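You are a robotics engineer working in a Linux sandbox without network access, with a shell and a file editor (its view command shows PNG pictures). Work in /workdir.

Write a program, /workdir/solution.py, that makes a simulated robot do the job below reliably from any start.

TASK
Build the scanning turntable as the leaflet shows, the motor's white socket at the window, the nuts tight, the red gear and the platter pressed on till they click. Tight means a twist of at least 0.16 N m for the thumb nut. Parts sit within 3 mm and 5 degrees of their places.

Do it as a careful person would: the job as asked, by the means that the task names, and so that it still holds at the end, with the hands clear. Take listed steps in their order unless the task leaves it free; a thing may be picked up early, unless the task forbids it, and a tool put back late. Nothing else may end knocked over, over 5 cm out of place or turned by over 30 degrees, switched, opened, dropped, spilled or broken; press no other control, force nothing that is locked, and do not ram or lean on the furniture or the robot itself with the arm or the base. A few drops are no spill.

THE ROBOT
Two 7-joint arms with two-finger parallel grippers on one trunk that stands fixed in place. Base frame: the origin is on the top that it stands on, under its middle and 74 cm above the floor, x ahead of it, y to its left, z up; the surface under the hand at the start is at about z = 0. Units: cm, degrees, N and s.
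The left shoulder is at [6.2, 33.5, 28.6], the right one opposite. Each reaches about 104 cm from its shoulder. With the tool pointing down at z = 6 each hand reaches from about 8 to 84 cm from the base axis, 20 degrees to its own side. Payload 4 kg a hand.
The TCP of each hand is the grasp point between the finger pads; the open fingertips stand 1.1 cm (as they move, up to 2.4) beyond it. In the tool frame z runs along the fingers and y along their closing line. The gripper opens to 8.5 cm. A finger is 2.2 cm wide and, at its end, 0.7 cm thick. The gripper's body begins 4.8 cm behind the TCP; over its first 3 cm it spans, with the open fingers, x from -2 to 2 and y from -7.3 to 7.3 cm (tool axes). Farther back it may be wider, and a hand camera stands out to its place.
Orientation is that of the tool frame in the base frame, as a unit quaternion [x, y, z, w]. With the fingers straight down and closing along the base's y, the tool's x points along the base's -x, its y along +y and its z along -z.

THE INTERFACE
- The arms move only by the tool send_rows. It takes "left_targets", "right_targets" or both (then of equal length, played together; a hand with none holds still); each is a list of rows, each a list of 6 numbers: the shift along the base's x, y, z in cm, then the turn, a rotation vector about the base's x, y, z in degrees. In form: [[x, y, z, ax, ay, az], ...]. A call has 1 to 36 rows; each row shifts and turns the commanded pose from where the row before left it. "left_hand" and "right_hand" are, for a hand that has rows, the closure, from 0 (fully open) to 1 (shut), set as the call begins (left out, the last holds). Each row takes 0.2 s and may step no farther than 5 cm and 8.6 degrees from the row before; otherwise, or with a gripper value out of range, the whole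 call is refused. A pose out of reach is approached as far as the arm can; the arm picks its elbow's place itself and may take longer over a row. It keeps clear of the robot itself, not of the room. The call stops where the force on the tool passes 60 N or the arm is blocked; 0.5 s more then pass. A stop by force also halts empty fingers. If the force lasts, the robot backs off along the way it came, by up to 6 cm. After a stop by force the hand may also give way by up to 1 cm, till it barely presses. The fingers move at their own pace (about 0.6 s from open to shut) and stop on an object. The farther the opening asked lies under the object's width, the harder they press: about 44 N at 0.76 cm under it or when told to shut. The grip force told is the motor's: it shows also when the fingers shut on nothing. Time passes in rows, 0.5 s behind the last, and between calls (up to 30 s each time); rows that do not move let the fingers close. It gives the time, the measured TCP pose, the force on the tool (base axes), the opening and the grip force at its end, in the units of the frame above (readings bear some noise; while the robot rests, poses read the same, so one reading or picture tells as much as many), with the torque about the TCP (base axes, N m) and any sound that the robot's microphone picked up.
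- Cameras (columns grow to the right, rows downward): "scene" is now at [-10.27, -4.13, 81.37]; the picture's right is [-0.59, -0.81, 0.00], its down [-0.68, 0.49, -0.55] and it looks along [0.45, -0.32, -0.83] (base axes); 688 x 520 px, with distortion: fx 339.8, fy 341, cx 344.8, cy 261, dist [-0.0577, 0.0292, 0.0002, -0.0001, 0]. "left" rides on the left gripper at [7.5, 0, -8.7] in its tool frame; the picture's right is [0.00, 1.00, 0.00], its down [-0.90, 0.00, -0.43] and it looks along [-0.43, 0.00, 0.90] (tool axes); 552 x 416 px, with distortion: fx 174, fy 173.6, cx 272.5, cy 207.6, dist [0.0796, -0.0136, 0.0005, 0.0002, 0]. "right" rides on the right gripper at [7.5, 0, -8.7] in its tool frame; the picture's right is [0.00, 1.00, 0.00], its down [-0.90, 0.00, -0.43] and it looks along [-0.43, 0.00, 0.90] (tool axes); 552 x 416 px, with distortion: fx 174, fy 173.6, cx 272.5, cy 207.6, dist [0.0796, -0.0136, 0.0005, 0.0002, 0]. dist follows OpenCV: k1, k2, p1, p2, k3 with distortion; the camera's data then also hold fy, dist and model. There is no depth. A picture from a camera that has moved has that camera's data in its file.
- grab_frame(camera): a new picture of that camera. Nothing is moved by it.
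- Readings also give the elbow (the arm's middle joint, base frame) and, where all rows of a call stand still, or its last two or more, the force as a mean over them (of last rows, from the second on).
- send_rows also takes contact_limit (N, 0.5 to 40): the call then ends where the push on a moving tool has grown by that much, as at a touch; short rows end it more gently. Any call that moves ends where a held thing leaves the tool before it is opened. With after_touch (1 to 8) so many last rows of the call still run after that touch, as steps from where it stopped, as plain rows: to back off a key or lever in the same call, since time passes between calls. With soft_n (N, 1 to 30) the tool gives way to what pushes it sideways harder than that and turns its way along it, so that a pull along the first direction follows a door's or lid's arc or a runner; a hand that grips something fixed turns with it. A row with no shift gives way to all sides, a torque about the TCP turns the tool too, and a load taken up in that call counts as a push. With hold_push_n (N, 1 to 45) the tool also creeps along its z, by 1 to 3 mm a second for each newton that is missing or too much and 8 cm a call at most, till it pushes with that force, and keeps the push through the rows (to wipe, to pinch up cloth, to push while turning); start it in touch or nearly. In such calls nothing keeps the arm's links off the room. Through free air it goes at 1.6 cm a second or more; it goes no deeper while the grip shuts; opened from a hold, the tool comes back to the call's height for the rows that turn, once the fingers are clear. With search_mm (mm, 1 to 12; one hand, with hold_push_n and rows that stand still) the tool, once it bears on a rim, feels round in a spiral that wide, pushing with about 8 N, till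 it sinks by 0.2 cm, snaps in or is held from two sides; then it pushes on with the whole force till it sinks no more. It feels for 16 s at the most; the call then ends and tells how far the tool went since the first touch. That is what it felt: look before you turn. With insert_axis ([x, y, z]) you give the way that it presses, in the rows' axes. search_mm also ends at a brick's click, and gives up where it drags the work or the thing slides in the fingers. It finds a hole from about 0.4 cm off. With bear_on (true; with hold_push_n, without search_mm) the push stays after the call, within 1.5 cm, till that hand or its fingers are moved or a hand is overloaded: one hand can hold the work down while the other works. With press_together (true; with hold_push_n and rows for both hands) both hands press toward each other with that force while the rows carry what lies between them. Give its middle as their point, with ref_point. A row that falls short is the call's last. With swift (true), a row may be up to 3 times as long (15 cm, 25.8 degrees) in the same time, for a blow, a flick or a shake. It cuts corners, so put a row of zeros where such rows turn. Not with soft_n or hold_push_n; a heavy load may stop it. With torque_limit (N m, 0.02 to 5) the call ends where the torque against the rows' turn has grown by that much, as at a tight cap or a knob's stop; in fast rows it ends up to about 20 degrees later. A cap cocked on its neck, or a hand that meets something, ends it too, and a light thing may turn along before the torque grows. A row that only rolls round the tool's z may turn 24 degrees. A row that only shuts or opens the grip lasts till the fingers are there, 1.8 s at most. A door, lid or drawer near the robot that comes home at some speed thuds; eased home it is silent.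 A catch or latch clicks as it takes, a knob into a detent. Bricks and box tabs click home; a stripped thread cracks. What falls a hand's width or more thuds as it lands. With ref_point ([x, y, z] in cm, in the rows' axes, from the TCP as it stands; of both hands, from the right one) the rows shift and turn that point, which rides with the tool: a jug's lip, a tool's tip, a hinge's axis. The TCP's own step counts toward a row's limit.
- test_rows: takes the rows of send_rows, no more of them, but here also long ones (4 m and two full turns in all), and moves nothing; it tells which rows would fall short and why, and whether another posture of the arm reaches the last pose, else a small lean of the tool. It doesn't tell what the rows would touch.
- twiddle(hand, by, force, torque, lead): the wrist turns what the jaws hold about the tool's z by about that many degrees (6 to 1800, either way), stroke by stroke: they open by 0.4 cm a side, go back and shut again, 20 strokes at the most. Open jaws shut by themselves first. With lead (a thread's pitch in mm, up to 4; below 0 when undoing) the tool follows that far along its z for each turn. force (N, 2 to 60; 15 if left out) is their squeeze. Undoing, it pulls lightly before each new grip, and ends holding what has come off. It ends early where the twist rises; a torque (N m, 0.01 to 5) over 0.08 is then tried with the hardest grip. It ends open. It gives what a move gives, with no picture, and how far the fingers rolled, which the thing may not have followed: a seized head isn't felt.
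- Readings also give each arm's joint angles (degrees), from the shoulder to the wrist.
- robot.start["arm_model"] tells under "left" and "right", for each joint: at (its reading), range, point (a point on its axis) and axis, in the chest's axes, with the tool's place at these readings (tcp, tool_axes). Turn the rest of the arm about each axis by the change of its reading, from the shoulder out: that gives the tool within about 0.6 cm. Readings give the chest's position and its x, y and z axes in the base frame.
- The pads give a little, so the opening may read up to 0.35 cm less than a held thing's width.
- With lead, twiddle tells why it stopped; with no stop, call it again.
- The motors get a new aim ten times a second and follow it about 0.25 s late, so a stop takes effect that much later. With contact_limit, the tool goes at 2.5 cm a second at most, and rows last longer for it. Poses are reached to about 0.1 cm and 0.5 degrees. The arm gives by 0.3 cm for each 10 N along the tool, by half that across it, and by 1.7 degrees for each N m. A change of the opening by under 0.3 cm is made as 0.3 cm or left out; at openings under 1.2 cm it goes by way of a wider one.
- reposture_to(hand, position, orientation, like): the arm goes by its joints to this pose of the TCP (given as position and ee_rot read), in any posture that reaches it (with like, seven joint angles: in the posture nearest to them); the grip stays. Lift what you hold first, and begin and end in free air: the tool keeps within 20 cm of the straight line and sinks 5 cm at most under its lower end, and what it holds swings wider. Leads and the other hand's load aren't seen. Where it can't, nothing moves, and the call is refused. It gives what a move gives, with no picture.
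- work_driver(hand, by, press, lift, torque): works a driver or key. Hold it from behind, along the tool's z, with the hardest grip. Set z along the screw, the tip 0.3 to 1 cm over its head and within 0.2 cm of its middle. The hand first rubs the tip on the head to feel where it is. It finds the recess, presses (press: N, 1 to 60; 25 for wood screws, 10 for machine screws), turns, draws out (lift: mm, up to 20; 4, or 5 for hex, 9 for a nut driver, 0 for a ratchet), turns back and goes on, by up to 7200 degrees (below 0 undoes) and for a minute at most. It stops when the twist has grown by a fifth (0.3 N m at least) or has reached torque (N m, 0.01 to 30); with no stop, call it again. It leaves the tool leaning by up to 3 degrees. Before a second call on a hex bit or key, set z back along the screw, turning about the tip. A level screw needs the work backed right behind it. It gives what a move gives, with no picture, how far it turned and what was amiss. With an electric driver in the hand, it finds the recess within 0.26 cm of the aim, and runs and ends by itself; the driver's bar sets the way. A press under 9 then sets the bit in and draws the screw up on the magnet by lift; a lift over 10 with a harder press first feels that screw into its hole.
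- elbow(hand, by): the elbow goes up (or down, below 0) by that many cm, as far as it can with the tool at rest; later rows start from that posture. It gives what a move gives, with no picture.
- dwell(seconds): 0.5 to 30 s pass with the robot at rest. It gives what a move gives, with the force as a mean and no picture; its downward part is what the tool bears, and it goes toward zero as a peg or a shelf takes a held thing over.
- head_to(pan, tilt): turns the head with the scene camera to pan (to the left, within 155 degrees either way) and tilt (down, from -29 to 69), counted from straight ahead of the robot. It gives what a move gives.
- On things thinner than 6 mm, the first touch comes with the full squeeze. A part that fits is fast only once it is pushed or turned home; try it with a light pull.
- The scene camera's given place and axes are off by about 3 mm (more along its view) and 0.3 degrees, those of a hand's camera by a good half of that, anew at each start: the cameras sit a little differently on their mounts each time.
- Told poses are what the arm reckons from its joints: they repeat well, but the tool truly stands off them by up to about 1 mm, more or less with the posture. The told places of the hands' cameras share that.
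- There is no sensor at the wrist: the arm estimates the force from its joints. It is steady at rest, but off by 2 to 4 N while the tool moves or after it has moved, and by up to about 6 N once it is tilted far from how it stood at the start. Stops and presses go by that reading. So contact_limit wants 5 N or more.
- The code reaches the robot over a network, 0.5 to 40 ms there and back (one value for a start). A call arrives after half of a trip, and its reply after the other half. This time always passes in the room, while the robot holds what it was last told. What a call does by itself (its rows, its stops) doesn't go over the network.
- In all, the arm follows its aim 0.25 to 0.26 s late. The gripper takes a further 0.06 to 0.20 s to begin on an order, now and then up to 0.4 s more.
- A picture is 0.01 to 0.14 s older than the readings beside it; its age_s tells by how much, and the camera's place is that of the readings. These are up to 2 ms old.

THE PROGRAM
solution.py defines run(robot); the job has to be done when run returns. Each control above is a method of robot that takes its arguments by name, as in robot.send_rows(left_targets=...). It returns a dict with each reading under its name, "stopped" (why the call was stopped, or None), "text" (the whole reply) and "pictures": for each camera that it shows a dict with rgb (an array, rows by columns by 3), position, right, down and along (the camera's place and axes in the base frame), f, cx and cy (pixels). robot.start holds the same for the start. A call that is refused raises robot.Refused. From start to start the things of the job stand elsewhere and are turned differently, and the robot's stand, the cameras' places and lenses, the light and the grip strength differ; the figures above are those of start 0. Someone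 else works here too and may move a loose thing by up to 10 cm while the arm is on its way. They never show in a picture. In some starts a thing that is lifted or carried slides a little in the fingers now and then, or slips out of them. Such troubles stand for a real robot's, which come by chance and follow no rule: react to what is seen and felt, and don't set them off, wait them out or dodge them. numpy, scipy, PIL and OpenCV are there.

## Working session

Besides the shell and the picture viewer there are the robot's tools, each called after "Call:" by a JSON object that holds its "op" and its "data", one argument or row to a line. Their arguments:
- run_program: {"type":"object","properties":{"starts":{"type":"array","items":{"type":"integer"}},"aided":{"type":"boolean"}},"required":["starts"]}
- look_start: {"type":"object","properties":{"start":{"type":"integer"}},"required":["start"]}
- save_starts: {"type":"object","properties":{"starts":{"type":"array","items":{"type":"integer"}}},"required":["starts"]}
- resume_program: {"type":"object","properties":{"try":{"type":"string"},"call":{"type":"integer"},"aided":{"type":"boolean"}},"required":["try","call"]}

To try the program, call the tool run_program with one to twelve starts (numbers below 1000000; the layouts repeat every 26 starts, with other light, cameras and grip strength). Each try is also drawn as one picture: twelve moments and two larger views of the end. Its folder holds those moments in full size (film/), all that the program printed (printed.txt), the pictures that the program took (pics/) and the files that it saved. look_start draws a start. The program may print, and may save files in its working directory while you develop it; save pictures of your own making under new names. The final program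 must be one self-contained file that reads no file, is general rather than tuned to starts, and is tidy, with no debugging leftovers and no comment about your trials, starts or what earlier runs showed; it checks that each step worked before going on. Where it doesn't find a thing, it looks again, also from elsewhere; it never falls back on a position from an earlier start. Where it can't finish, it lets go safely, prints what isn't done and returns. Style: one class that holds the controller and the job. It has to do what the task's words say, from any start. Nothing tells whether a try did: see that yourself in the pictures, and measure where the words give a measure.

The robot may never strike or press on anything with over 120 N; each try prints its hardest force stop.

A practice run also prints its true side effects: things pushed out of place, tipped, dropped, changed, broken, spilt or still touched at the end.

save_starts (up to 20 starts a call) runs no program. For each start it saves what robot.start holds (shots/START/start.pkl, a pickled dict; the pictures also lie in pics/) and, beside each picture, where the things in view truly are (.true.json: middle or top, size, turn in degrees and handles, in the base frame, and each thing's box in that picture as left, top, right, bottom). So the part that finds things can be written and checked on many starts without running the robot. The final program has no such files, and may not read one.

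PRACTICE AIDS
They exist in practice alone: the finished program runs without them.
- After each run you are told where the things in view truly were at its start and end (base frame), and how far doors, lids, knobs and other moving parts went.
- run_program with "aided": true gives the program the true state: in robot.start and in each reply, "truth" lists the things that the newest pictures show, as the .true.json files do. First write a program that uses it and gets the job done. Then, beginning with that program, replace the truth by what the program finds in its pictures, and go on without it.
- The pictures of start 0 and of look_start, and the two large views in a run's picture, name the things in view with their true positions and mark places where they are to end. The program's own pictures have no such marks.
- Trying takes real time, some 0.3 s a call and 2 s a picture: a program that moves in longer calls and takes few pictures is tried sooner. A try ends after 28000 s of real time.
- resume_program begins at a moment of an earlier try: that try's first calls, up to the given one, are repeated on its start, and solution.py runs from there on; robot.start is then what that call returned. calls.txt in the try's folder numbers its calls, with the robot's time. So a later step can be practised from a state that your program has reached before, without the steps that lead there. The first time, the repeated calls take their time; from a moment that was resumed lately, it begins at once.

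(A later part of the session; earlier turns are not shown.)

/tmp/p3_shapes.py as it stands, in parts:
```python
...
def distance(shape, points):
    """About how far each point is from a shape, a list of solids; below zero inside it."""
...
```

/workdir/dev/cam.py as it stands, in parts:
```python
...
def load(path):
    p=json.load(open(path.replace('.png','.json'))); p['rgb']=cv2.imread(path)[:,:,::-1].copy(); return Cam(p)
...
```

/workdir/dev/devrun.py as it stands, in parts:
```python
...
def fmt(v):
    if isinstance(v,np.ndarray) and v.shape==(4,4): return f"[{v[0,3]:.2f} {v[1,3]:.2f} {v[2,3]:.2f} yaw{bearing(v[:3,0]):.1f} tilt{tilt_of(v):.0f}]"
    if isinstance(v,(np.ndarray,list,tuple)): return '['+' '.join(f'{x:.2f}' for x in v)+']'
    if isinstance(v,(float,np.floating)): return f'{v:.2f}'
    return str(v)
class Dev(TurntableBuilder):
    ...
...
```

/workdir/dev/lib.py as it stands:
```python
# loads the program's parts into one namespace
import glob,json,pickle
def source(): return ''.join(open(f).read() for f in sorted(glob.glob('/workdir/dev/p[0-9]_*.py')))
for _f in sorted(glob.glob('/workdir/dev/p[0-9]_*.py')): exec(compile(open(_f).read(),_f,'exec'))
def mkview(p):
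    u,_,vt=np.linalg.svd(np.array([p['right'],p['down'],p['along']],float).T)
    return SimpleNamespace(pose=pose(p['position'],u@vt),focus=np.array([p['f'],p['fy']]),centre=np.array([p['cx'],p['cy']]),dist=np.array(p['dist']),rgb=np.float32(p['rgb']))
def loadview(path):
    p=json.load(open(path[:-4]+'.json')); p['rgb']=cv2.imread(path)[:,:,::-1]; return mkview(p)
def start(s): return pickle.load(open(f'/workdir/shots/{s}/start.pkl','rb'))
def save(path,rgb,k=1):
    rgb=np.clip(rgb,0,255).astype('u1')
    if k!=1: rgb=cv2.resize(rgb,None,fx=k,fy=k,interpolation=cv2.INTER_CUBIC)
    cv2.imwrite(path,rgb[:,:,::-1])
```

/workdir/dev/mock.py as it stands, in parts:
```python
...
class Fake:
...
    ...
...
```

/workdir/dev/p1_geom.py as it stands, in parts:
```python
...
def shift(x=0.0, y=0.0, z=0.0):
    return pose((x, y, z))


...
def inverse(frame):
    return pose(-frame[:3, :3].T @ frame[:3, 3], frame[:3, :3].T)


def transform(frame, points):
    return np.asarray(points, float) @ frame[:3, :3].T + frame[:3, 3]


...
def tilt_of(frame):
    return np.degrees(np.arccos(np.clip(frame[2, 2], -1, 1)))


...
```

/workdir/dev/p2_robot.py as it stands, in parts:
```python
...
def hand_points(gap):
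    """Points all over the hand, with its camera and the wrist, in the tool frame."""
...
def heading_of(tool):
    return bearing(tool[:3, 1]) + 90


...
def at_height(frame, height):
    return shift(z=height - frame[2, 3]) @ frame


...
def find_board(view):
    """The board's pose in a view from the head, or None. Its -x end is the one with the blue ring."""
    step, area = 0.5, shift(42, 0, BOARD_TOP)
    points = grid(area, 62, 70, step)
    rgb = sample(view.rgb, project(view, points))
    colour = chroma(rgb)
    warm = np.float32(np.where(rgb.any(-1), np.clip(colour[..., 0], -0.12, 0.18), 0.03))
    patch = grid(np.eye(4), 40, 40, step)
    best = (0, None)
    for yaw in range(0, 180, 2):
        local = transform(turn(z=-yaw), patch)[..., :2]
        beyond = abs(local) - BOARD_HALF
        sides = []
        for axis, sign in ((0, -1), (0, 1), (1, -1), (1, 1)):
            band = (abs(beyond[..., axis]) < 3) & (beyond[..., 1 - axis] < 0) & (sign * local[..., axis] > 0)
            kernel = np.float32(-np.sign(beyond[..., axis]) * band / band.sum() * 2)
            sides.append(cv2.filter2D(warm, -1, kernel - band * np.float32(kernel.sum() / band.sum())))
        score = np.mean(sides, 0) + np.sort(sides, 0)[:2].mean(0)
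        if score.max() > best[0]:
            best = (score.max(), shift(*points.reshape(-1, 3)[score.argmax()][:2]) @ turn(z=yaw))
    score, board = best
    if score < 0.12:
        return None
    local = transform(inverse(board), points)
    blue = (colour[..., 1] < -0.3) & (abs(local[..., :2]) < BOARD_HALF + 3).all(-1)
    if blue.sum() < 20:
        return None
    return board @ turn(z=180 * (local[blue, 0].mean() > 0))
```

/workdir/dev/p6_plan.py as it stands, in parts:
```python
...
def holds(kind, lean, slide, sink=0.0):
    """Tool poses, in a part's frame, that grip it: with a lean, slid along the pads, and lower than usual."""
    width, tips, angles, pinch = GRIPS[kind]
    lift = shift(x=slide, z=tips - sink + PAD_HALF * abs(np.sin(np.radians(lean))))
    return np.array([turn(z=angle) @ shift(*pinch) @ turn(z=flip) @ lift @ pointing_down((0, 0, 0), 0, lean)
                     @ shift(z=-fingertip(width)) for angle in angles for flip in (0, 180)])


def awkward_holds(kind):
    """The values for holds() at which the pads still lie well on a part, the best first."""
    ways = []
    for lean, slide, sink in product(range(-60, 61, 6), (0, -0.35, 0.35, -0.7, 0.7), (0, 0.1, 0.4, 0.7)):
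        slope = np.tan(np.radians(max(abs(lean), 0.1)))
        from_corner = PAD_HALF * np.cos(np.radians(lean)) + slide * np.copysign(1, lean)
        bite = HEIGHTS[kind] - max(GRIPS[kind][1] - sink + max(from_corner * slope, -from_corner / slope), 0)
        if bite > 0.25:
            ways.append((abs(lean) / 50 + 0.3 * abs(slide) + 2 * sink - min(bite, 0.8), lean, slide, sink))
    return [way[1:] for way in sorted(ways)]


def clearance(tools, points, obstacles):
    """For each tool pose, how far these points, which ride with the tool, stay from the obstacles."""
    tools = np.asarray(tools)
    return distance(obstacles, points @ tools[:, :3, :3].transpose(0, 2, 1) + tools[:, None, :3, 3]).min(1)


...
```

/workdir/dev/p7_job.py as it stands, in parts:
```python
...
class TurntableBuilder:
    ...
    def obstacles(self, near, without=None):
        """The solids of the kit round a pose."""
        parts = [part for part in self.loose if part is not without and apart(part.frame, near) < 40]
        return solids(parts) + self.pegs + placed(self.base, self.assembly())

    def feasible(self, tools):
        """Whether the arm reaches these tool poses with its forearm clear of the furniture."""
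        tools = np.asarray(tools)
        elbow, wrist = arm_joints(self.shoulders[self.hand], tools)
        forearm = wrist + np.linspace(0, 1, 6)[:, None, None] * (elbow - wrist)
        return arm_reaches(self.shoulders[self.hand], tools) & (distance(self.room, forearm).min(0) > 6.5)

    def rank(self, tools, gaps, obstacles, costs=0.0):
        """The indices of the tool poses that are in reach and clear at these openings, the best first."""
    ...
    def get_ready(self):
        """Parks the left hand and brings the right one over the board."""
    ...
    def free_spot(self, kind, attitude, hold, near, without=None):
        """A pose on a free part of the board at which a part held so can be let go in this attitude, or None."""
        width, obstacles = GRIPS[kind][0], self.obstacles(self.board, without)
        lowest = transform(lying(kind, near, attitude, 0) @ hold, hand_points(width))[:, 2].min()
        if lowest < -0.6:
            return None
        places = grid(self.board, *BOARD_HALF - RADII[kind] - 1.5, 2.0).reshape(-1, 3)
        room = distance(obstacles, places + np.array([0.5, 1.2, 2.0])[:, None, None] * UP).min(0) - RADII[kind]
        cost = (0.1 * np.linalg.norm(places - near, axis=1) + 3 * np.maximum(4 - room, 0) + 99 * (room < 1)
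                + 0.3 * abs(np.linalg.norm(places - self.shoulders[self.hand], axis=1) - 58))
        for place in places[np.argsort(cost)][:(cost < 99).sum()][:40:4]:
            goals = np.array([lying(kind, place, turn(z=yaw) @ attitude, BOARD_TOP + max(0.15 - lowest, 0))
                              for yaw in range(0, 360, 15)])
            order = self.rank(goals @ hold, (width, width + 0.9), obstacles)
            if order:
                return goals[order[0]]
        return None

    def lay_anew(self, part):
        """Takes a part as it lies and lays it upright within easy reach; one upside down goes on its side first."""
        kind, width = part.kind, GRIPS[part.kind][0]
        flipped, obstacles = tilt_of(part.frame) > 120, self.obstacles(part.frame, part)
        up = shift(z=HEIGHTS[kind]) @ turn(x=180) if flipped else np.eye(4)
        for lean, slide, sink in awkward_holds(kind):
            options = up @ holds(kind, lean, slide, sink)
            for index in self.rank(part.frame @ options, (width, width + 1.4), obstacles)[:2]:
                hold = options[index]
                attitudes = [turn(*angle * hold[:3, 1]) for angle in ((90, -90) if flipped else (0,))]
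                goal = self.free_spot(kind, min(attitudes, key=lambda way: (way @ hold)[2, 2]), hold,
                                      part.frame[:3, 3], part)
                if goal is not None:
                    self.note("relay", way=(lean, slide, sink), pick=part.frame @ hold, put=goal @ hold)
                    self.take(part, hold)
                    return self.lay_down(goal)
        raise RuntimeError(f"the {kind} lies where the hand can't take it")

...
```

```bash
s=s.replace('place = self.base @ shift(*(POSTS[post]','place = shift(*(POSTS[post]')
s=s.replace('SEATS[kind].home) @ seats @ hold','SEATS[kind].home) @ self.base @ seats @ hold')
open('p7_job.py','w').write(s)
sub('p6_plan.py','# What stands round the board','FASTENED = ("sun", "bearing", "nut", "platter")\nTHREAD_PITCH = 1.25  # mm\nTIGHT = 0.28  # N m as the arm reads it, which leaves room for the reading\'s error\nATTEMPTS = 7\n\n# What stands round the board')
E
cat > devrun.py <<'E'
# development wrapper: logs notes, snapshots and states
import sys,time; sys.path.insert(0,'/workdir/dev')
from lib import *
import traceback
NAMES={'base':'turntable base','motor':'turntable motor','spacer':'nylon spacer','bearing':'planet bearing','planet':'planet gear','ring':'ring gear','bridge':'gear bridge','sun':'sun gear','nut':'thumb nut','platter':'platter'}
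def fmt(v):
    if isinstance(v,np.ndarray) and v.shape==(4,4): return f"[{v[0,3]:.2f} {v[1,3]:.2f} {v[2,3]:.2f} yaw{bearing(v[:3,0]):.1f} tilt{tilt_of(v):.0f}]"
    if isinstance(v,(np.ndarray,list,tuple)): return '['+' '.join(f'{x:.2f}' for x in v)+']'
    if isinstance(v,(float,np.floating)): return f'{v:.2f}'
    return str(v)
class Dev(TurntableBuilder):
    STOP=None
    def __init__(s,robot):
        super().__init__(robot); s.n=0; s.calls=0; s.f=open('notes.txt','w'); s.truth=None
    def true(s,kind,frame):
        c=centre_of(kind,frame); ts=[t for t in s.truth or [] if NAMES[kind] in t['name']]
        if not ts: return None
        t=min(ts,key=lambda t:np.linalg.norm(t['centre']-c)); return f"d{fmt(t['centre']-c)}tilt{t['tilt']}yaw{t['yaw']}"
    def note(s,tag,**k):
        if tag in('held','lowered','searched','pushed') and s.truth and tag=='held': k['true']=s.true(s.held.kind,s.in_hand().frame)
        if tag=='on seat' and s.truth: k['true']=s.true(k['kind'],s.base@s.seat)
        if tag=='inspect' and s.truth: k['true']=s.true(k['kind'],k['frame'])
        s.f.write(f"{s.state['time']:.0f} c{s.calls} #{s.n-1} {tag} "+' '.join(f'{a}={fmt(b)}' for a,b in k.items())+'\n'); s.f.flush()
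    def dump(s): return {k:v for k,v in vars(s).items() if k in('board','wood','base','correction','loose','mounted','held','pegs','seat','lens','room','clicked')}
    def snapshot(s):
        p,tool,gap=super().snapshot(); s.truth=s.state.get('truth')
        q=dict(p); q['rgb']=cv2.imencode('.png',np.uint8(p['rgb']))[1]
        who=[f.name for f in traceback.extract_stack()[-6:-1]]; s.n+=1
        with open('shots.pkl','ab') as f: pickle.dump(dict(pic=q,tool=tool,gap=gap,truth=s.truth,time=s.state['time'],who=who,call=s.calls,joints=s.reading('joint angles'),**s.dump()),f)
        return p,tool,gap
    def call(s,control,**o):
        s.calls+=1; s.state.pop('heard',None); t0=s.state['time']; j=s.reading('joint angles')
        try: return super().call(control,**o)
        finally:
            st=s.state['stopped']
            if (st and 'contact_limit' not in o and 'search_mm' not in o and control!='twiddle') or s.state.get('heard'): s.note('EVENT',control=control,stopped=st,heard=s.state.get('heard'),tool=s.tool(),force=s.reading('contact_force'))
            if control in('elbow','reposture_to'): s.note(control,dt=s.state['time']-t0,q3=(j[2],s.reading('joint angles')[2]))
    def travel(s,target,gap):
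        ok=super().travel(target,gap)
        if not ok: s.note('SHORT',target=target,tool=s.tool(),joints=s.reading('joint angles'),text=s.state['text'][-300:].replace('\n','|'))
        return ok
    def survey(s,**k):
        try: super().survey(**k)
        finally: s.note('survey',found=' '.join(f"{p.kind[:3]}{p.score:.1f}/{p.colour:.1f}" for p in s.loose if hasattr(p,'colour')),corr=difference(np.eye(4),s.correction),base=s.base)
    def mount(s,kind,post):
        if s.STOP==kind: raise RuntimeError('dev stop')
        s.note('=== '+kind,post=post,cpu=time.process_time())
        with open('states.pkl','ab') as f: pickle.dump(dict(step=(kind,post),call=s.calls,**s.dump()),f)
        super().mount(kind,post)
def run(robot,stop=None):
    d=Dev(robot); d.STOP=stop
    try: d.run()
    except Exception: d.note('CRASH',tb=traceback.format_exc()); raise
    d.note('end')
E
cat > mock.py <<'E'
# kinematic mock: checks the planning on the true layouts
from data import *
import devrun,sys,time
class Refused(Exception): pass
class Fake:
    Refused=Refused
    def __init__(s,st):
        s.start=start(st); s.s=dict(s.start); s.job=None; s.t=0
    def T(s,h): return pose(s.s[h+'_position'],Rotation.from_quat(s.s[h+'_ee_rot']).as_matrix())
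    def put(s,h,T): s.s[h+'_position']=T[:3,3].tolist(); s.s[h+'_ee_rot']=Rotation.from_matrix(T[:3,:3]).as_quat().tolist(); s.s[h+'_joint angles']=[0]*7
    def send_rows(s,**k):
        s.s['stopped']=None; s.s['heard']=None
        for h in HANDS:
            if h+'_targets' in k:
                T=s.T(h)
                for r in k[h+'_targets']:
                    r=np.array(r); assert np.linalg.norm(r[:3])<=5 and np.linalg.norm(r[3:])<=8.6,r
                    T=nudged(T,r); s.s['time']+=.2
                    if h=='right' and T[2,3]<35:
                        e,w=arm_joints(s.job.shoulders[h],T); L=np.linalg.norm(w-s.job.shoulders[h])
                        if not 24.3<L<73.2: s.bad.append(f'reach{L:.1f}')
                        if not arm_reaches(s.job.shoulders[h],T) and 25.3<L<72.3: s.bad.append('joint')
                s.put(h,T)
                if h+'_hand' in k:
                    assert 0<=k[h+'_hand']<=1
                    s.s[h+'_finger_gap']=max(8.52*(1-k[h+'_hand']),s.width if k[h+'_hand']==1 else 0)
        if 'contact_limit' in k: s.s['stopped']='touch'
        if 'hold_push_n' in k: s.s['heard']='snap'; s.s['right_moment']=[0,0,s.s['right_moment'][2]+.3]
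        return dict(s.s)
    def reposture_to(s,hand,position,orientation,like):
        s.put(hand,pose(position,Rotation.from_quat(orientation).as_matrix())); return dict(s.s)
    def elbow(s,**k): return dict(s.s)
    def twiddle(s,**k): s.put('right',shift(z=-.5)@s.T('right')); s.s['stopped']='t'; return dict(s.s)
class M(TurntableBuilder):
    def note(s,tag,**k):
        if tag in('relay','TROUBLE'): print('   ',s.kind,tag,*(f'{a}={devrun.fmt(b)}' for a,b in k.items()))
    def look(s): return None
    def snapshot(s): return None
    def survey(s,wide=False):
        for y in (-13,3):
            for x in (-28,-14,0,14,28)[::1 if y<0 else -1]: s.go(s.viewpoint(transform(s.board,(x,y,0)),0,18),FULL_GAP)
        if s.base is not None: return
        for t in json.load(open(glob.glob(f'/workdir/shots/{s.st}/pics/*scene.true.json')[0]))['things']:
            k=KIND[t['name']]; T=true_pose(t)
            if k=='base': s.base=T; continue
            if t['tilt']>5:
                loc=transform(inverse(s.board),t['centre'])[:2]; ax=np.argmax(abs(loc)-BOARD_HALF); out=s.board[:3,ax]*np.sign(loc[ax])
                T=lying(k,t['centre'],turn(*t['tilt']*np.cross(UP,out)),0 if t['tilt']<60 or (abs(loc)>BOARD_HALF).any() else 1.2)
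            s.loose.append(SimpleNamespace(kind=k,frame=T))
            if k in PEG_HEIGHTS: s.pegs+=placed(shift(*T[:2,3],1.2),PEG)
        s.loose.append(SimpleNamespace(kind='platter',frame=s.board@shift(-17,6)))
        for k,n in COUNTS.items():
            while sum(p.kind==k for p in s.loose)<n: s.loose.append(SimpleNamespace(kind=k,frame=s.board@shift(np.random.uniform(-8,8),-12)))
    def inspect(s,part):
        c=centre_of(part.kind,part.frame); s.robot.width=GRIPS[part.kind][0]
        s.look_round(c,bearing(part.frame[:3,0])+np.arange(4)*90 if part.kind=='motor' else bearing(c-s.shoulders['right'])+np.array([-120,0,120]),9)
    def track_held(s,v): pass
    def track_gears(s,v): pass
    def track_base(s,v): return True
    def on_seat(s,kind):
        c=centre_of(kind,s.base@s.seat); s.look_round(c,bearing(s.base[:3,3]-c+.01)+np.array([-70,70]),5)
        return SimpleNamespace(kind=kind,frame=s.base@s.seat)
    def take(s,part,hold):
        w=(part.frame@hold); s.leans.append(f"{part.kind[:2]}{180-tilt_of(w):.0f}"); super().take(part,hold); s.robot.width=GRIPS[part.kind][0]
    def mount(s,kind,post):
        s.kind=kind; s.robot.bad=[]; super().mount(kind,post)
        if s.robot.bad: print('   ',kind,post,sorted(set(s.robot.bad))[-3:],len(s.robot.bad))
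import lib
lib.align=lambda shape,frame,*a:(1,frame)
if __name__=='__main__':
  for st in map(int,sys.argv[1:]):
    t0=time.time(); r=Fake(st); r.bad=[]; j=M(r); r.job=j; j.st=st; j.leans=[]; j.kind='-'; print('layout',st); j.run(); print('  ',' '.join(l for l in j.leans if l[2:]!='0'),f"{r.s['time']:.0f}s cpu{time.time()-t0:.0f}")
E
(python3 mock.py 0 3 8 21 2 12 > /tmp/m1.txt 2>&1 &  python3 mock.py 20 18 19 6 7 14 > /tmp/m2.txt 2>&1; wait); cat /tmp/m1.txt /tmp/m2.txt | cut -c1-200
```

```text
layout 0
The turntable is built.
   pl6 pl6 ri6 246s cpu8
layout 3
    planet relay way=[-30.00 0.70 0.00] pick=[79.42 -27.33 3.58 yaw-0.3 tilt172] put=[69.33 -28.73 3.89 yaw-15.0 tilt150]
    nut relay way=[-42.00 0.70 0.00] pick=[44.89 -37.07 2.15 yaw-89.8 tilt132] put=[58.75 -13.25 4.07 yaw120.0 tilt138]
The turntable is built.
   pl12 pl8 ri12 nu48 272s cpu9
layout 8
    planet relay way=[-36.00 0.70 0.00] pick=[79.16 -12.80 3.61 yaw16.7 tilt163] put=[70.52 -17.83 3.86 yaw35.0 tilt144]
    nut relay way=[-36.00 0.35 0.00] pick=[41.80 -36.74 2.30 yaw-90.0 tilt126] put=[50.72 -30.44 4.14 yaw-75.0 tilt144]
The turntable is built.
   pl17 ri12 nu54 256s cpu9
layout 21
    nut relay way=[18.00 0.00 0.00] pick=[40.76 -36.10 2.98 yaw-0.0 tilt162] put=[57.14 -10.48 3.54 yaw120.0 tilt108]
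nut: the nut lies where the hand can't take it
    nut TROUBLE what=the nut lies where the hand can't take it
nut: the nut lies where the hand can't take it
    nut TROUBLE what=the nut lies where the hand can't take it
nut: the nut lies where the hand can't take it
    nut TROUBLE what=the nut lies where the hand can't take it
nut: the nut lies where the hand can't take it
    nut TROUBLE what=the nut lies where the hand can't take it
nut: the nut lies where the hand can't take it
    nut TROUBLE what=the nut lies where the hand can't take it
nut: the nut lies where the hand can't take it
    nut TROUBLE what=the nut lies where the hand can't take it
nut: the nut lies where the hand can't take it
    nut TROUBLE what=the nut lies where the hand can't take it
Stopped: the nut could not be mounted. Not mounted: nut, platter.
   pl6 ri12 nu18 319s cpu21
layout 2
The turntable is built.
   be6 pl6 pl12 212s cpu10
layout 12
The turntable is built.
   nu22 231s cpu9
layout 20
    planet relay way=[18.00 0.00 0.00] pick=[12.29 17.81 3.73 yaw-40.3 tilt174] put=[15.51 16.80 3.87 yaw65.0 tilt162]
The turntable is built.
   pl6 245s cpu8
layout 18
    planet relay way=[-24.00 0.70 0.00] pick=[57.25 31.78 3.89 yaw38.0 tilt156] put=[50.38 -12.14 3.89 yaw50.0 tilt156]
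    planet relay way=[-30.00 0.70 0.00] pick=[34.03 34.01 3.71 yaw81.3 tilt174] put=[36.43 23.61 3.89 yaw80.0 tilt150]
The turntable is built.
   pl6 pl24 pl6 nu6 227s cpu9
layout 19
    motor relay way=[0.00 0.00 0.00] pick=[31.60 -29.10 6.19 yaw-0.0 tilt180] put=[40.10 -27.00 6.19 yaw-0.0 tilt180]
    motor relay way=[0.00 0.00 0.00] pick=[40.10 -27.00 6.14 yaw-0.0 tilt180] put=[40.13 -27.23 6.19 yaw15.0 tilt180]
    motor relay way=[0.00 0.00 0.00] pick=[40.13 -27.23 6.14 yaw15.0 tilt180] put=[40.13 -27.23 6.19 yaw15.0 tilt180]
    motor relay way=[0.00 0.00 0.00] pick=[40.13 -27.23 6.14 yaw15.0 tilt180] put=[40.13 -27.23 6.19 yaw15.0 tilt180]
motor: the motor won't lie so that it can be mounted
    motor TROUBLE what=the motor won't lie so that it can be mounted
    motor relay way=[0.00 0.00 0.00] pick=[40.13 -27.23 6.14 yaw15.0 tilt180] put=[40.13 -27.23 6.19 yaw15.0 tilt180]
    motor relay way=[0.00 0.00 0.00] pick=[40.13 -27.23 6.14 yaw15.0 tilt180] put=[40.13 -27.23 6.19 yaw15.0 tilt180]
    motor relay way=[0.00 0.00 0.00] pick=[40.13 -27.23 6.14 yaw15.0 tilt180] put=[40.13 -27.23 6.19 yaw15.0 tilt180]
    motor relay way=[0.00 0.00 0.00] pick=[40.13 -27.23 6.14 yaw15.0 tilt180] put=[40.13 -27.23 6.19 yaw15.0 tilt180]
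motor: the motor won't lie so that it can be mounted
    motor TROUBLE what=the motor won't lie so that it can be mounted
    motor relay way=[0.00 0.00 0.00] pick=[40.13 -27.23 6.14 yaw15.0 tilt180] put=[40.13 -27.23 6.19 yaw15.0 tilt180]
    motor relay way=[0.00 0.00 0.00] pick=[40.13 -27.23 6.14 yaw15.0 tilt180] put=[40.13 -27.23 6.19 yaw15.0 tilt180]
    motor relay way=[0.00 0.00 0.00] pick=[40.13 -27.23 6.14 yaw15.0 tilt180] put=[40.13 -27.23 6.19 yaw15.0 tilt180]
    motor relay way=[0.00 0.00 0.00] pick=[40.13 -27.23 6.14 yaw15.0 tilt180] put=[40.13 -27.23 6.19 yaw15.0 tilt180]
motor: the motor won't lie so that it can be mounted
    motor TROUBLE what=the motor won't lie so that it can be mounted
    motor relay way=[0.00 0.00 0.00] pick=[40.13 -27.23 6.14 yaw15.0 tilt180] put=[40.13 -27.23 6.19 yaw15.0 tilt180]
    motor relay way=[0.00 0.00 0.00] pick=[40.13 -27.23 6.14 yaw15.0 tilt180] put=[40.13 -27.23 6.19 yaw15.0 tilt180]
    motor relay way=[0.00 0.00 0.00] pick=[40.13 -27.23 6.14 yaw15.0 tilt180] put=[40.13 -27.23 6.19 yaw15.0 tilt180]
    motor relay way=[0.00 0.00 0.00] pick=[40.13 -27.23 6.14 yaw15.0 tilt180] put=[40.13 -27.23 6.19 yaw15.0 tilt180]
motor: the motor won't lie so that it can be mounted
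    motor TROUBLE what=the motor won't lie so that it can be mounted
    motor relay way=[0.00 0.00 0.00] pick=[40.13 -27.23 6.14 yaw15.0 tilt180] put=[40.13 -27.23 6.19 yaw15.0 tilt180]
    motor relay way=[0.00 0.00 0.00] pick=[40.13 -27.23 6.14 yaw15.0 tilt180] put=[40.13 -27.23 6.19 yaw15.0 tilt180]
    motor relay way=[0.00 0.00 0.00] pick=[40.13 -27.23 6.14 yaw15.0 tilt180] put=[40.13 -27.23 6.19 yaw15.0 tilt180]
    motor relay way=[0.00 0.00 0.00] pick=[40.13 -27.23 6.14 yaw15.0 tilt180] put=[40.13 -27.23 6.19 yaw15.0 tilt180]
motor: the motor won't lie so that it can be mounted
    motor TROUBLE what=the motor won't lie so that it can be mounted
    motor relay way=[0.00 0.00 0.00] pick=[40.13 -27.23 6.14 yaw15.0 tilt180] put=[40.13 -27.23 6.19 yaw15.0 tilt180]
    motor relay way=[0.00 0.00 0.00] pick=[40.13 -27.23 6.14 yaw15.0 tilt180] put=[40.13 -27.23 6.19 yaw15.0 tilt180]
    motor relay way=[0.00 0.00 0.00] pick=[40.13 -27.23 6.14 yaw15.0 tilt180] put=[40.13 -27.23 6.19 yaw15.0 tilt180]
    motor relay way=[0.00 0.00 0.00] pick=[40.13 -27.23 6.14 yaw15.0 tilt180] put=[40.13 -27.23 6.19 yaw15.0 tilt180]
motor: the motor won't lie so that it can be mounted
    motor TROUBLE what=the motor won't lie so that it can be mounted
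    motor relay way=[0.00 0.00 0.00] pick=[40.13 -27.23 6.14 yaw15.0 tilt180] put=[40.13 -27.23 6.19 yaw15.0 tilt180]
    motor relay way=[0.00 0.00 0.00] pick=[40.13 -27.23 6.14 yaw15.0 tilt180] put=[40.13 -27.23 6.19 yaw15.0 tilt180]
    motor relay way=[0.00 0.00 0.00] pick=[40.13 -27.23 6.14 yaw15.0 tilt180] put=[40.13 -27.23 6.19 yaw15.0 tilt180]
    motor relay way=[0.00 0.00 0.00] pick=[40.13 -27.23 6.14 yaw15.0 tilt180] put=[40.13 -27.23 6.19 yaw15.0 tilt180]
motor: the motor won't lie so that it can be mounted
    motor TROUBLE what=the motor won't lie so that it can be mounted
Stopped: the motor could not be mounted. Not mounted: motor, sun, spacer, spacer, spacer, bearing, bearing, bearing, planet, planet, planet, ring, bridge, nut, nut, nut, platter.
    326s cpu12
layout 6
    planet relay way=[-24.00 0.70 0.00] pick=[78.47 -33.38 3.47 yaw-80.9 tilt175] put=[69.31 -27.03 3.89 yaw10.0 tilt156]
The turntable is built.
   pl5 ri12 nu28 259s cpu10
layout 7
    planet relay way=[-42.00 0.70 0.00] pick=[78.77 -10.74 3.83 yaw-0.5 tilt166] put=[70.52 -17.95 3.81 yaw45.0 tilt138]
The turntable is built.
   pl6 pl21 pl14 ri12 nu6 259s cpu10
layout 14
    planet relay way=[-30.00 0.70 0.00] pick=[79.26 -30.90 3.61 yaw0.0 tilt173] put=[69.12 -26.90 3.89 yaw-15.0 tilt150]
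    nut relay way=[0.00 -0.35 0.00] pick=[43.32 -30.70 2.77 yaw-60.0 tilt180] put=[51.20 -28.82 3.97 yaw-30.0 tilt180]
The turntable is built.
   pl12 pl7 ri12 nu29 271s cpu10
```

```bash
cd /workdir/dev; python3 - <<'E'
def sub(path,old,new,cnt=1):
    s=open(path).read(); assert s.count(old)>=1,(path,old); open(path,'w').write(s.replace(old,new,cnt))
sub('p2_robot.py','[score.argmax()][:2])','[score.argmax()])')
sub('mock.py',"lib.align=","lib.ATTEMPTS=1\nlib.align=")
E
cat > t14.py <<'E'
from mock import *
st=19; r=Fake(st); r.bad=[]; j=M(r); r.job=j; j.st=st; j.leans=[]; j.kind='-'
j.get_ready(); j.survey(); print(devrun.fmt(j.board),devrun.fmt(j.base),devrun.fmt(inverse(j.board)@j.base))
for lean in (0,-6,6,-12,12,-18,18):
    for h in holds('motor',lean,-.02*lean):
        T=j.base@shift(z=1.2)@h; pts=np.vstack([hand_points(4.2),hand_points(5.1)])
        d=distance(j.room,transform(T,pts))
        print(lean,round(heading_of(T)),j.feasible([T]),j.feasible([at_height(T,14.5)]),'kit',clearance([T],pts,j.obstacles(j.base)).round(2),'room',d.min().round(2),pts[d.argmin()].round(1))
E
python3 t14.py; (python3 mock.py 0 3 8 21 2 12 > /tmp/m1.txt 2>&1 &  python3 mock.py 20 18 6 7 14 > /tmp/m2.txt 2>&1; wait); cat /tmp/m1.txt /tmp/m2.txt | cut -c1-200
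```

```text
[45.00 -19.00 1.20 yaw0.0 tilt0] [45.40 -12.70 1.20 yaw-91.0 tilt0] [0.40 6.30 0.00 yaw-91.0 tilt0]
0 -1 [ True] [ True] kit [0.38] room 7.12 [-2.  -7.3 -4.8]
0 179 [False] [False] kit [0.38] room 7.12 [ 2.   7.3 -4.8]
-6 -1 [ True] [ True] kit [0.04] room 7.05 [-2.  -7.3 -4.8]
-6 179 [False] [False] kit [0.74] room 7.13 [-2.   7.3 -4.8]
6 -1 [ True] [ True] kit [0.74] room 7.13 [ 2.  -7.3 -4.8]
6 179 [False] [False] kit [0.04] room 7.05 [ 2.   7.3 -4.8]
-12 -1 [ True] [ True] kit [-0.26] room 6.94 [-2.  -7.3 -4.8]
-12 179 [False] [False] kit [0.79] room 7.03 [-2.   7.3 -4.8]
12 -1 [ True] [ True] kit [0.79] room 7.03 [ 2.  -7.3 -4.8]
12 179 [ True] [ True] kit [-0.26] room 6.94 [ 2.   7.3 -4.8]
-18 -1 [ True] [ True] kit [-0.21] room 6.79 [-2.  -7.3 -4.8]
-18 179 [False] [False] kit [0.71] room 6.9 [-2.   7.3 -4.8]
18 -1 [ True] [ True] kit [0.71] room 6.9 [ 2.  -7.3 -4.8]
18 179 [ True] [ True] kit [-0.21] room 6.79 [ 2.   7.3 -4.8]
layout 0
The turntable is built.
   pl6 pl6 ri6 246s cpu9
layout 3
    planet relay way=[-30.00 0.35 0.00] pick=[79.09 -27.33 3.71 yaw-0.3 tilt172] put=[68.99 -28.64 3.89 yaw-15.0 tilt150]
    nut relay way=[-42.00 0.00 0.00] pick=[44.87 -37.06 2.85 yaw-89.8 tilt132] put=[59.03 -15.85 4.07 yaw120.0 tilt138]
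The turntable is built.
   pl12 pl8 ri12 nu6 nu48 278s cpu11
layout 8
    planet relay way=[-36.00 0.70 0.00] pick=[79.16 -12.80 3.61 yaw16.7 tilt163] put=[70.52 -15.83 3.86 yaw35.0 tilt144]
    nut relay way=[-48.00 0.35 0.00] pick=[41.80 -36.57 2.68 yaw-90.0 tilt138] put=[59.38 -10.93 3.97 yaw105.0 tilt132]
The turntable is built.
   pl17 ri12 nu42 259s cpu12
layout 21
    nut relay way=[18.00 0.00 0.00] pick=[40.76 -36.10 2.98 yaw-0.0 tilt162] put=[57.14 -10.48 3.54 yaw120.0 tilt108]
nut: the nut lies where the hand can't take it
    nut TROUBLE what=the nut lies where the hand can't take it
Stopped: the nut could not be mounted. Not mounted: nut, platter.
   pl6 ri12 nu18 245s cpu13
layout 2
The turntable is built.
   be6 pl6 pl12 213s cpu8
layout 12
    nut relay way=[0.00 0.70 0.00] pick=[54.29 2.29 2.77 yaw45.0 tilt180] put=[50.47 -6.78 3.97 yaw30.0 tilt180]
nut: the nut lies where the hand can't take it
    nut TROUBLE what=the nut lies where the hand can't take it
Stopped: the nut could not be mounted. Not mounted: nut, platter.
    216s cpu11
layout 20
    planet relay way=[18.00 0.00 0.00] pick=[12.29 17.81 3.73 yaw-40.3 tilt174] put=[16.78 18.24 3.87 yaw80.0 tilt162]
The turntable is built.
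   pl6 247s cpu10
layout 18
    planet relay way=[-24.00 0.70 0.00] pick=[57.25 31.78 3.89 yaw38.0 tilt156] put=[50.38 -12.14 3.89 yaw50.0 tilt156]
    planet relay way=[-30.00 0.35 0.00] pick=[33.97 33.70 3.86 yaw81.3 tilt174] put=[36.37 23.27 3.89 yaw80.0 tilt150]
nut: the nut lies where the hand can't take it
    nut TROUBLE what=the nut lies where the hand can't take it
Stopped: the nut could not be mounted. Not mounted: nut, nut, platter.
   pl6 pl24 pl6 196s cpu33
layout 6
    planet relay way=[-24.00 -0.35 0.00] pick=[78.28 -32.41 3.85 yaw-80.9 tilt175] put=[68.28 -27.22 3.89 yaw10.0 tilt156]
The turntable is built.
   pl5 ri12 nu46 264s cpu10
layout 7
    planet relay way=[-42.00 0.70 0.00] pick=[78.77 -10.74 3.83 yaw-0.5 tilt166] put=[70.52 -17.95 3.81 yaw45.0 tilt138]
The turntable is built.
   pl6 pl33 pl14 ri12 258s cpu9
layout 14
    planet relay way=[-30.00 0.70 0.00] pick=[79.26 -30.90 3.61 yaw0.0 tilt173] put=[69.12 -26.90 3.89 yaw-15.0 tilt150]
The turntable is built.
   pl12 pl7 ri12 nu47 265s cpu8
```

```bash
cd /workdir/dev; python3 - <<'E'
def sub(path,old,new,cnt=1):
    s=open(path).read(); assert s.count(old)>=1,(path,old); open(path,'w').write(s.replace(old,new,cnt))
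sub('p6_plan.py','''def awkward_holds(kind):
    """The values for holds() at which the pads still lie well on a part, the best first."""''','''def awkward_holds(kind, best_lean):
    """The values for holds() at which the pads still lie well on a part, the best first."""''')
sub('p6_plan.py','ways.append((abs(lean) / 50 + 0.3 * abs(slide) + 2 * sink - min(bite, 0.8), lean, slide, sink))','''cost = abs(abs(lean) - best_lean) / 50 + 0.4 * abs(slide) + 2 * sink - min(bite, 0.7)
            ways.append((cost, lean, slide, sink))''')
sub('p7_job.py','in awkward_holds(kind):','in awkward_holds(kind, 45 * (tilt_of(part.frame) > 60)):')
sub('p7_job.py','''            order = self.rank(goals @ hold, (width, width + 0.9), obstacles)
            if order:
                return goals[order[0]]
''','''            order = self.rank(goals @ hold, (width, width + 0.9), obstacles)
            if tilt_of(attitude) > 45:  # it has to be taken again from the other side
                order = [index for index in order if (index + len(goals) // 2) % len(goals) in order]
            if order:
                return goals[order[0]]
''')
sub('mock.py',"""s.loose.append(SimpleNamespace(kind=k,frame=s.board@shift(np.random.uniform(-8,8),-12)))""","""
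                T=s.board@shift(np.random.uniform(-30,30),np.random.uniform(-13,10))
                if distance(s.obstacles(T),T[:3,3]+.5*UP)>RADII[k]+2: s.loose.append(SimpleNamespace(kind=k,frame=T))""")
sub('mock.py',"s.loose.append(SimpleNamespace(kind='platter',frame=s.board@shift(-17,6)))","s.loose.append(SimpleNamespace(kind='platter',frame=s.board@shift(-17,6))) if not any(p.kind=='platter' for p in s.loose) else 0")
E
(python3 mock.py 21 12 18 1 4 5 9 10 11 13 > /tmp/m1.txt 2>&1 &  python3 mock.py 15 16 17 19 22 23 24 25 3 > /tmp/m2.txt 2>&1; wait); cat /tmp/m1.txt /tmp/m2.txt | grep -v "is built" | cut -c1-200
```

```text
layout 21
nut: the nut lies where the hand can't take it
    nut TROUBLE what=the nut lies where the hand can't take it
Stopped: the nut could not be mounted. Not mounted: nut, platter.
   pl6 ri12 228s cpu32
layout 12
    nut relay way=[0.00 0.70 0.00] pick=[54.29 2.29 2.77 yaw45.0 tilt180] put=[50.47 -6.78 3.97 yaw30.0 tilt180]
nut: the nut lies where the hand can't take it
    nut TROUBLE what=the nut lies where the hand can't take it
Stopped: the nut could not be mounted. Not mounted: nut, platter.
    218s cpu14
layout 18
    planet relay way=[-24.00 0.35 0.00] pick=[56.98 31.57 3.89 yaw38.0 tilt156] put=[50.15 -12.41 3.89 yaw50.0 tilt156]
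    planet relay way=[-30.00 0.35 0.00] pick=[33.97 33.70 3.86 yaw81.3 tilt174] put=[36.37 23.27 3.89 yaw80.0 tilt150]
   pl6 pl24 pl6 nu6 231s cpu10
layout 1
   pl6 ri12 248s cpu10
layout 4
   ri12 247s cpu9
layout 5
   pl6 pl18 212s cpu9
layout 9
   pl6 pl6 ri12 250s cpu7
layout 10
   pl12 pl6 ri12 251s cpu7
layout 11
    planet relay way=[-60.00 0.35 0.00] pick=[58.47 27.00 3.96 yaw0.0 tilt149] put=[37.77 20.67 3.49 yaw120.0 tilt120]
    planet 2 ['joint'] 2
   pl6 pl31 nu6 226s cpu8
layout 13
   pl12 ri12 246s cpu8
layout 15
    motor relay way=[6.00 0.00 0.00] pick=[29.64 -29.73 6.30 yaw2.0 tilt174] put=[49.13 -26.14 6.30 yaw-0.0 tilt174]
    motor relay way=[0.00 0.00 0.00] pick=[48.89 -26.14 6.14 yaw-0.0 tilt180] put=[48.92 -26.37 6.19 yaw15.0 tilt180]
    motor relay way=[0.00 0.00 0.00] pick=[48.92 -26.37 6.14 yaw15.0 tilt180] put=[48.92 -26.37 6.19 yaw15.0 tilt180]
    motor relay way=[0.00 0.00 0.00] pick=[48.92 -26.37 6.14 yaw15.0 tilt180] put=[48.92 -26.37 6.19 yaw15.0 tilt180]
motor: the motor won't lie so that it can be mounted
    motor TROUBLE what=the motor won't lie so that it can be mounted
Stopped: the motor could not be mounted. Not mounted: motor, sun, spacer, spacer, spacer, bearing, bearing, bearing, planet, planet, planet, ring, bridge, nut, nut, nut, platter.
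   mo6 47s cpu4
layout 16
nut: the nut lies where the hand can't take it
    nut TROUBLE what=the nut lies where the hand can't take it
Stopped: the nut could not be mounted. Not mounted: nut, platter.
   pl6 pl6 pl6 ri12 223s cpu16
layout 17
   pl12 pl20 ri12 br6 246s cpu11
layout 19
    motor relay way=[0.00 0.00 0.00] pick=[31.60 -29.10 6.19 yaw-0.0 tilt180] put=[50.10 -27.00 6.19 yaw-0.0 tilt180]
    motor relay way=[0.00 0.00 0.00] pick=[50.10 -27.00 6.14 yaw-0.0 tilt180] put=[50.10 -27.00 6.19 yaw-0.0 tilt180]
    motor relay way=[0.00 0.00 0.00] pick=[50.10 -27.00 6.14 yaw-0.0 tilt180] put=[50.10 -27.00 6.19 yaw-0.0 tilt180]
    motor relay way=[0.00 0.00 0.00] pick=[50.10 -27.00 6.14 yaw-0.0 tilt180] put=[50.10 -27.00 6.19 yaw-0.0 tilt180]
motor: the motor won't lie so that it can be mounted
    motor TROUBLE what=the motor won't lie so that it can be mounted
Stopped: the motor could not be mounted. Not mounted: motor, sun, spacer, spacer, spacer, bearing, bearing, bearing, planet, planet, planet, ring, bridge, nut, nut, nut, platter.
    45s cpu4
layout 22
   pl6 pl18 206s cpu9
layout 23
   pl6 ri12 244s cpu9
layout 24
    planet relay way=[-12.00 -0.35 0.00] pick=[69.21 -33.90 3.73 yaw-100.0 tilt168] put=[70.33 -29.97 3.81 yaw5.0 tilt168]
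   pl6 pl6 pl12 ri12 br6 nu6 262s cpu10
layout 25
   ri12 nu6 248s cpu9
layout 3
    planet relay way=[-30.00 0.35 0.00] pick=[79.09 -27.33 3.71 yaw-0.3 tilt172] put=[68.99 -28.64 3.89 yaw-15.0 tilt150]
    nut relay way=[-54.00 0.35 0.00] pick=[44.87 -36.84 2.84 yaw-90.5 tilt144] put=[58.63 -16.01 3.84 yaw105.0 tilt126]
   pl12 pl8 ri12 nu18 nu36 281s cpu9
```

```bash
cd /workdir/dev; cat > t14.py <<'E'
from mock import *
for st in (21,12,16,18,6,14,19):
    r=Fake(st); r.bad=[]; j=M(r); r.job=j; j.st=st; j.leans=[]; j.kind='-'
    j.get_ready(); j.survey(); print(st,devrun.fmt(j.board),'base',devrun.fmt(inverse(j.board)@j.base))
    for t in json.load(open(glob.glob(f'/workdir/shots/{st}/pics/*scene.true.json')[0]))['things']:
        if 'nut' in t['name']: print('   ',transform(inverse(j.board),t['centre']).round(1),t['centre'],t['tilt'],t['foot_top_z'],t['size'])
E
python3 t14.py
```

```text
21 [46.00 -18.50 1.20 yaw0.0 tilt0] base [-1.00 1.40 0.00 yaw0.0 tilt0]
    [-10.9 -16.7  -0.5] [35.1, -35.2, 0.7] 0 [0.0, 1.4] [2.4, 2.4, 1.4]
    [ -6.  -17.6  -0.5] [40.0, -36.1, 0.7] 180 [0.0, 1.4] [2.4, 2.4, 1.4]
12 [38.50 -4.50 1.20 yaw136.0 tilt0] base [-0.24 2.55 0.00 yaw1.0 tilt0]
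    [ -6.6 -15.2  -0.5] [53.8, 1.8, 0.7] 0 [0.0, 1.4] [2.4, 2.4, 1.4]
    [  2.  -14.5  -0.2] [47.1, 7.3, 1.0] 28 [-0.4, 2.4] [2.4, 2.4, 1.4]
16 [46.00 -19.50 1.20 yaw0.0 tilt0] base [-0.90 2.50 0.00 yaw0.0 tilt0]
    [-10.1 -14.7  -0.2] [35.9, -34.2, 1.0] 27 [-0.3, 2.3] [2.4, 2.4, 1.4]
    [ -0.9 -10.5   0.7] [45.1, -30.0, 1.9] 0 [1.2, 2.6] [2.4, 2.4, 1.4]
18 [44.50 0.00 1.20 yaw90.0 tilt0] base [-0.00 2.40 0.00 yaw0.0 tilt0]
    [ -6.  -10.6   0.7] [55.1, -6.0, 1.9] 0 [1.2, 2.6] [2.4, 2.4, 1.4]
    [ -0.5 -12.5   0.7] [57.0, -0.5, 1.9] 0 [1.2, 2.6] [2.4, 2.4, 1.4]
6 [45.50 -19.00 1.20 yaw0.0 tilt0] base [-0.50 1.90 0.00 yaw0.0 tilt0]
    [ -9.  -17.2  -0.5] [36.5, -36.2, 0.7] 0 [0.0, 1.4] [2.4, 2.4, 1.4]
    [ -2.7 -15.1  -0.2] [42.8, -34.1, 1.0] 28 [-0.4, 2.4] [2.4, 2.4, 1.4]
14 [45.50 -19.00 1.20 yaw0.0 tilt0] base [-0.50 1.90 0.00 yaw0.0 tilt0]
    [ -8.2 -15.1  -0.2] [37.3, -34.1, 1.0] 29 [-0.3, 2.4] [2.4, 2.4, 1.4]
    [ -1.2 -13.3   0.7] [44.3, -32.3, 1.9] 0 [1.2, 2.6] [2.4, 2.4, 1.4]
19 [45.00 -19.00 1.20 yaw0.0 tilt0] base [0.40 6.30 0.00 yaw-91.0 tilt0]
    [ -7.4 -15.3  -0.2] [37.6, -34.3, 1.0] 27 [-0.3, 2.3] [2.4, 2.4, 1.4]
    [  0.8 -15.1  -0.2] [45.8, -34.1, 1.0] 28 [-0.4, 2.4] [2.4, 2.4, 1.4]
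```

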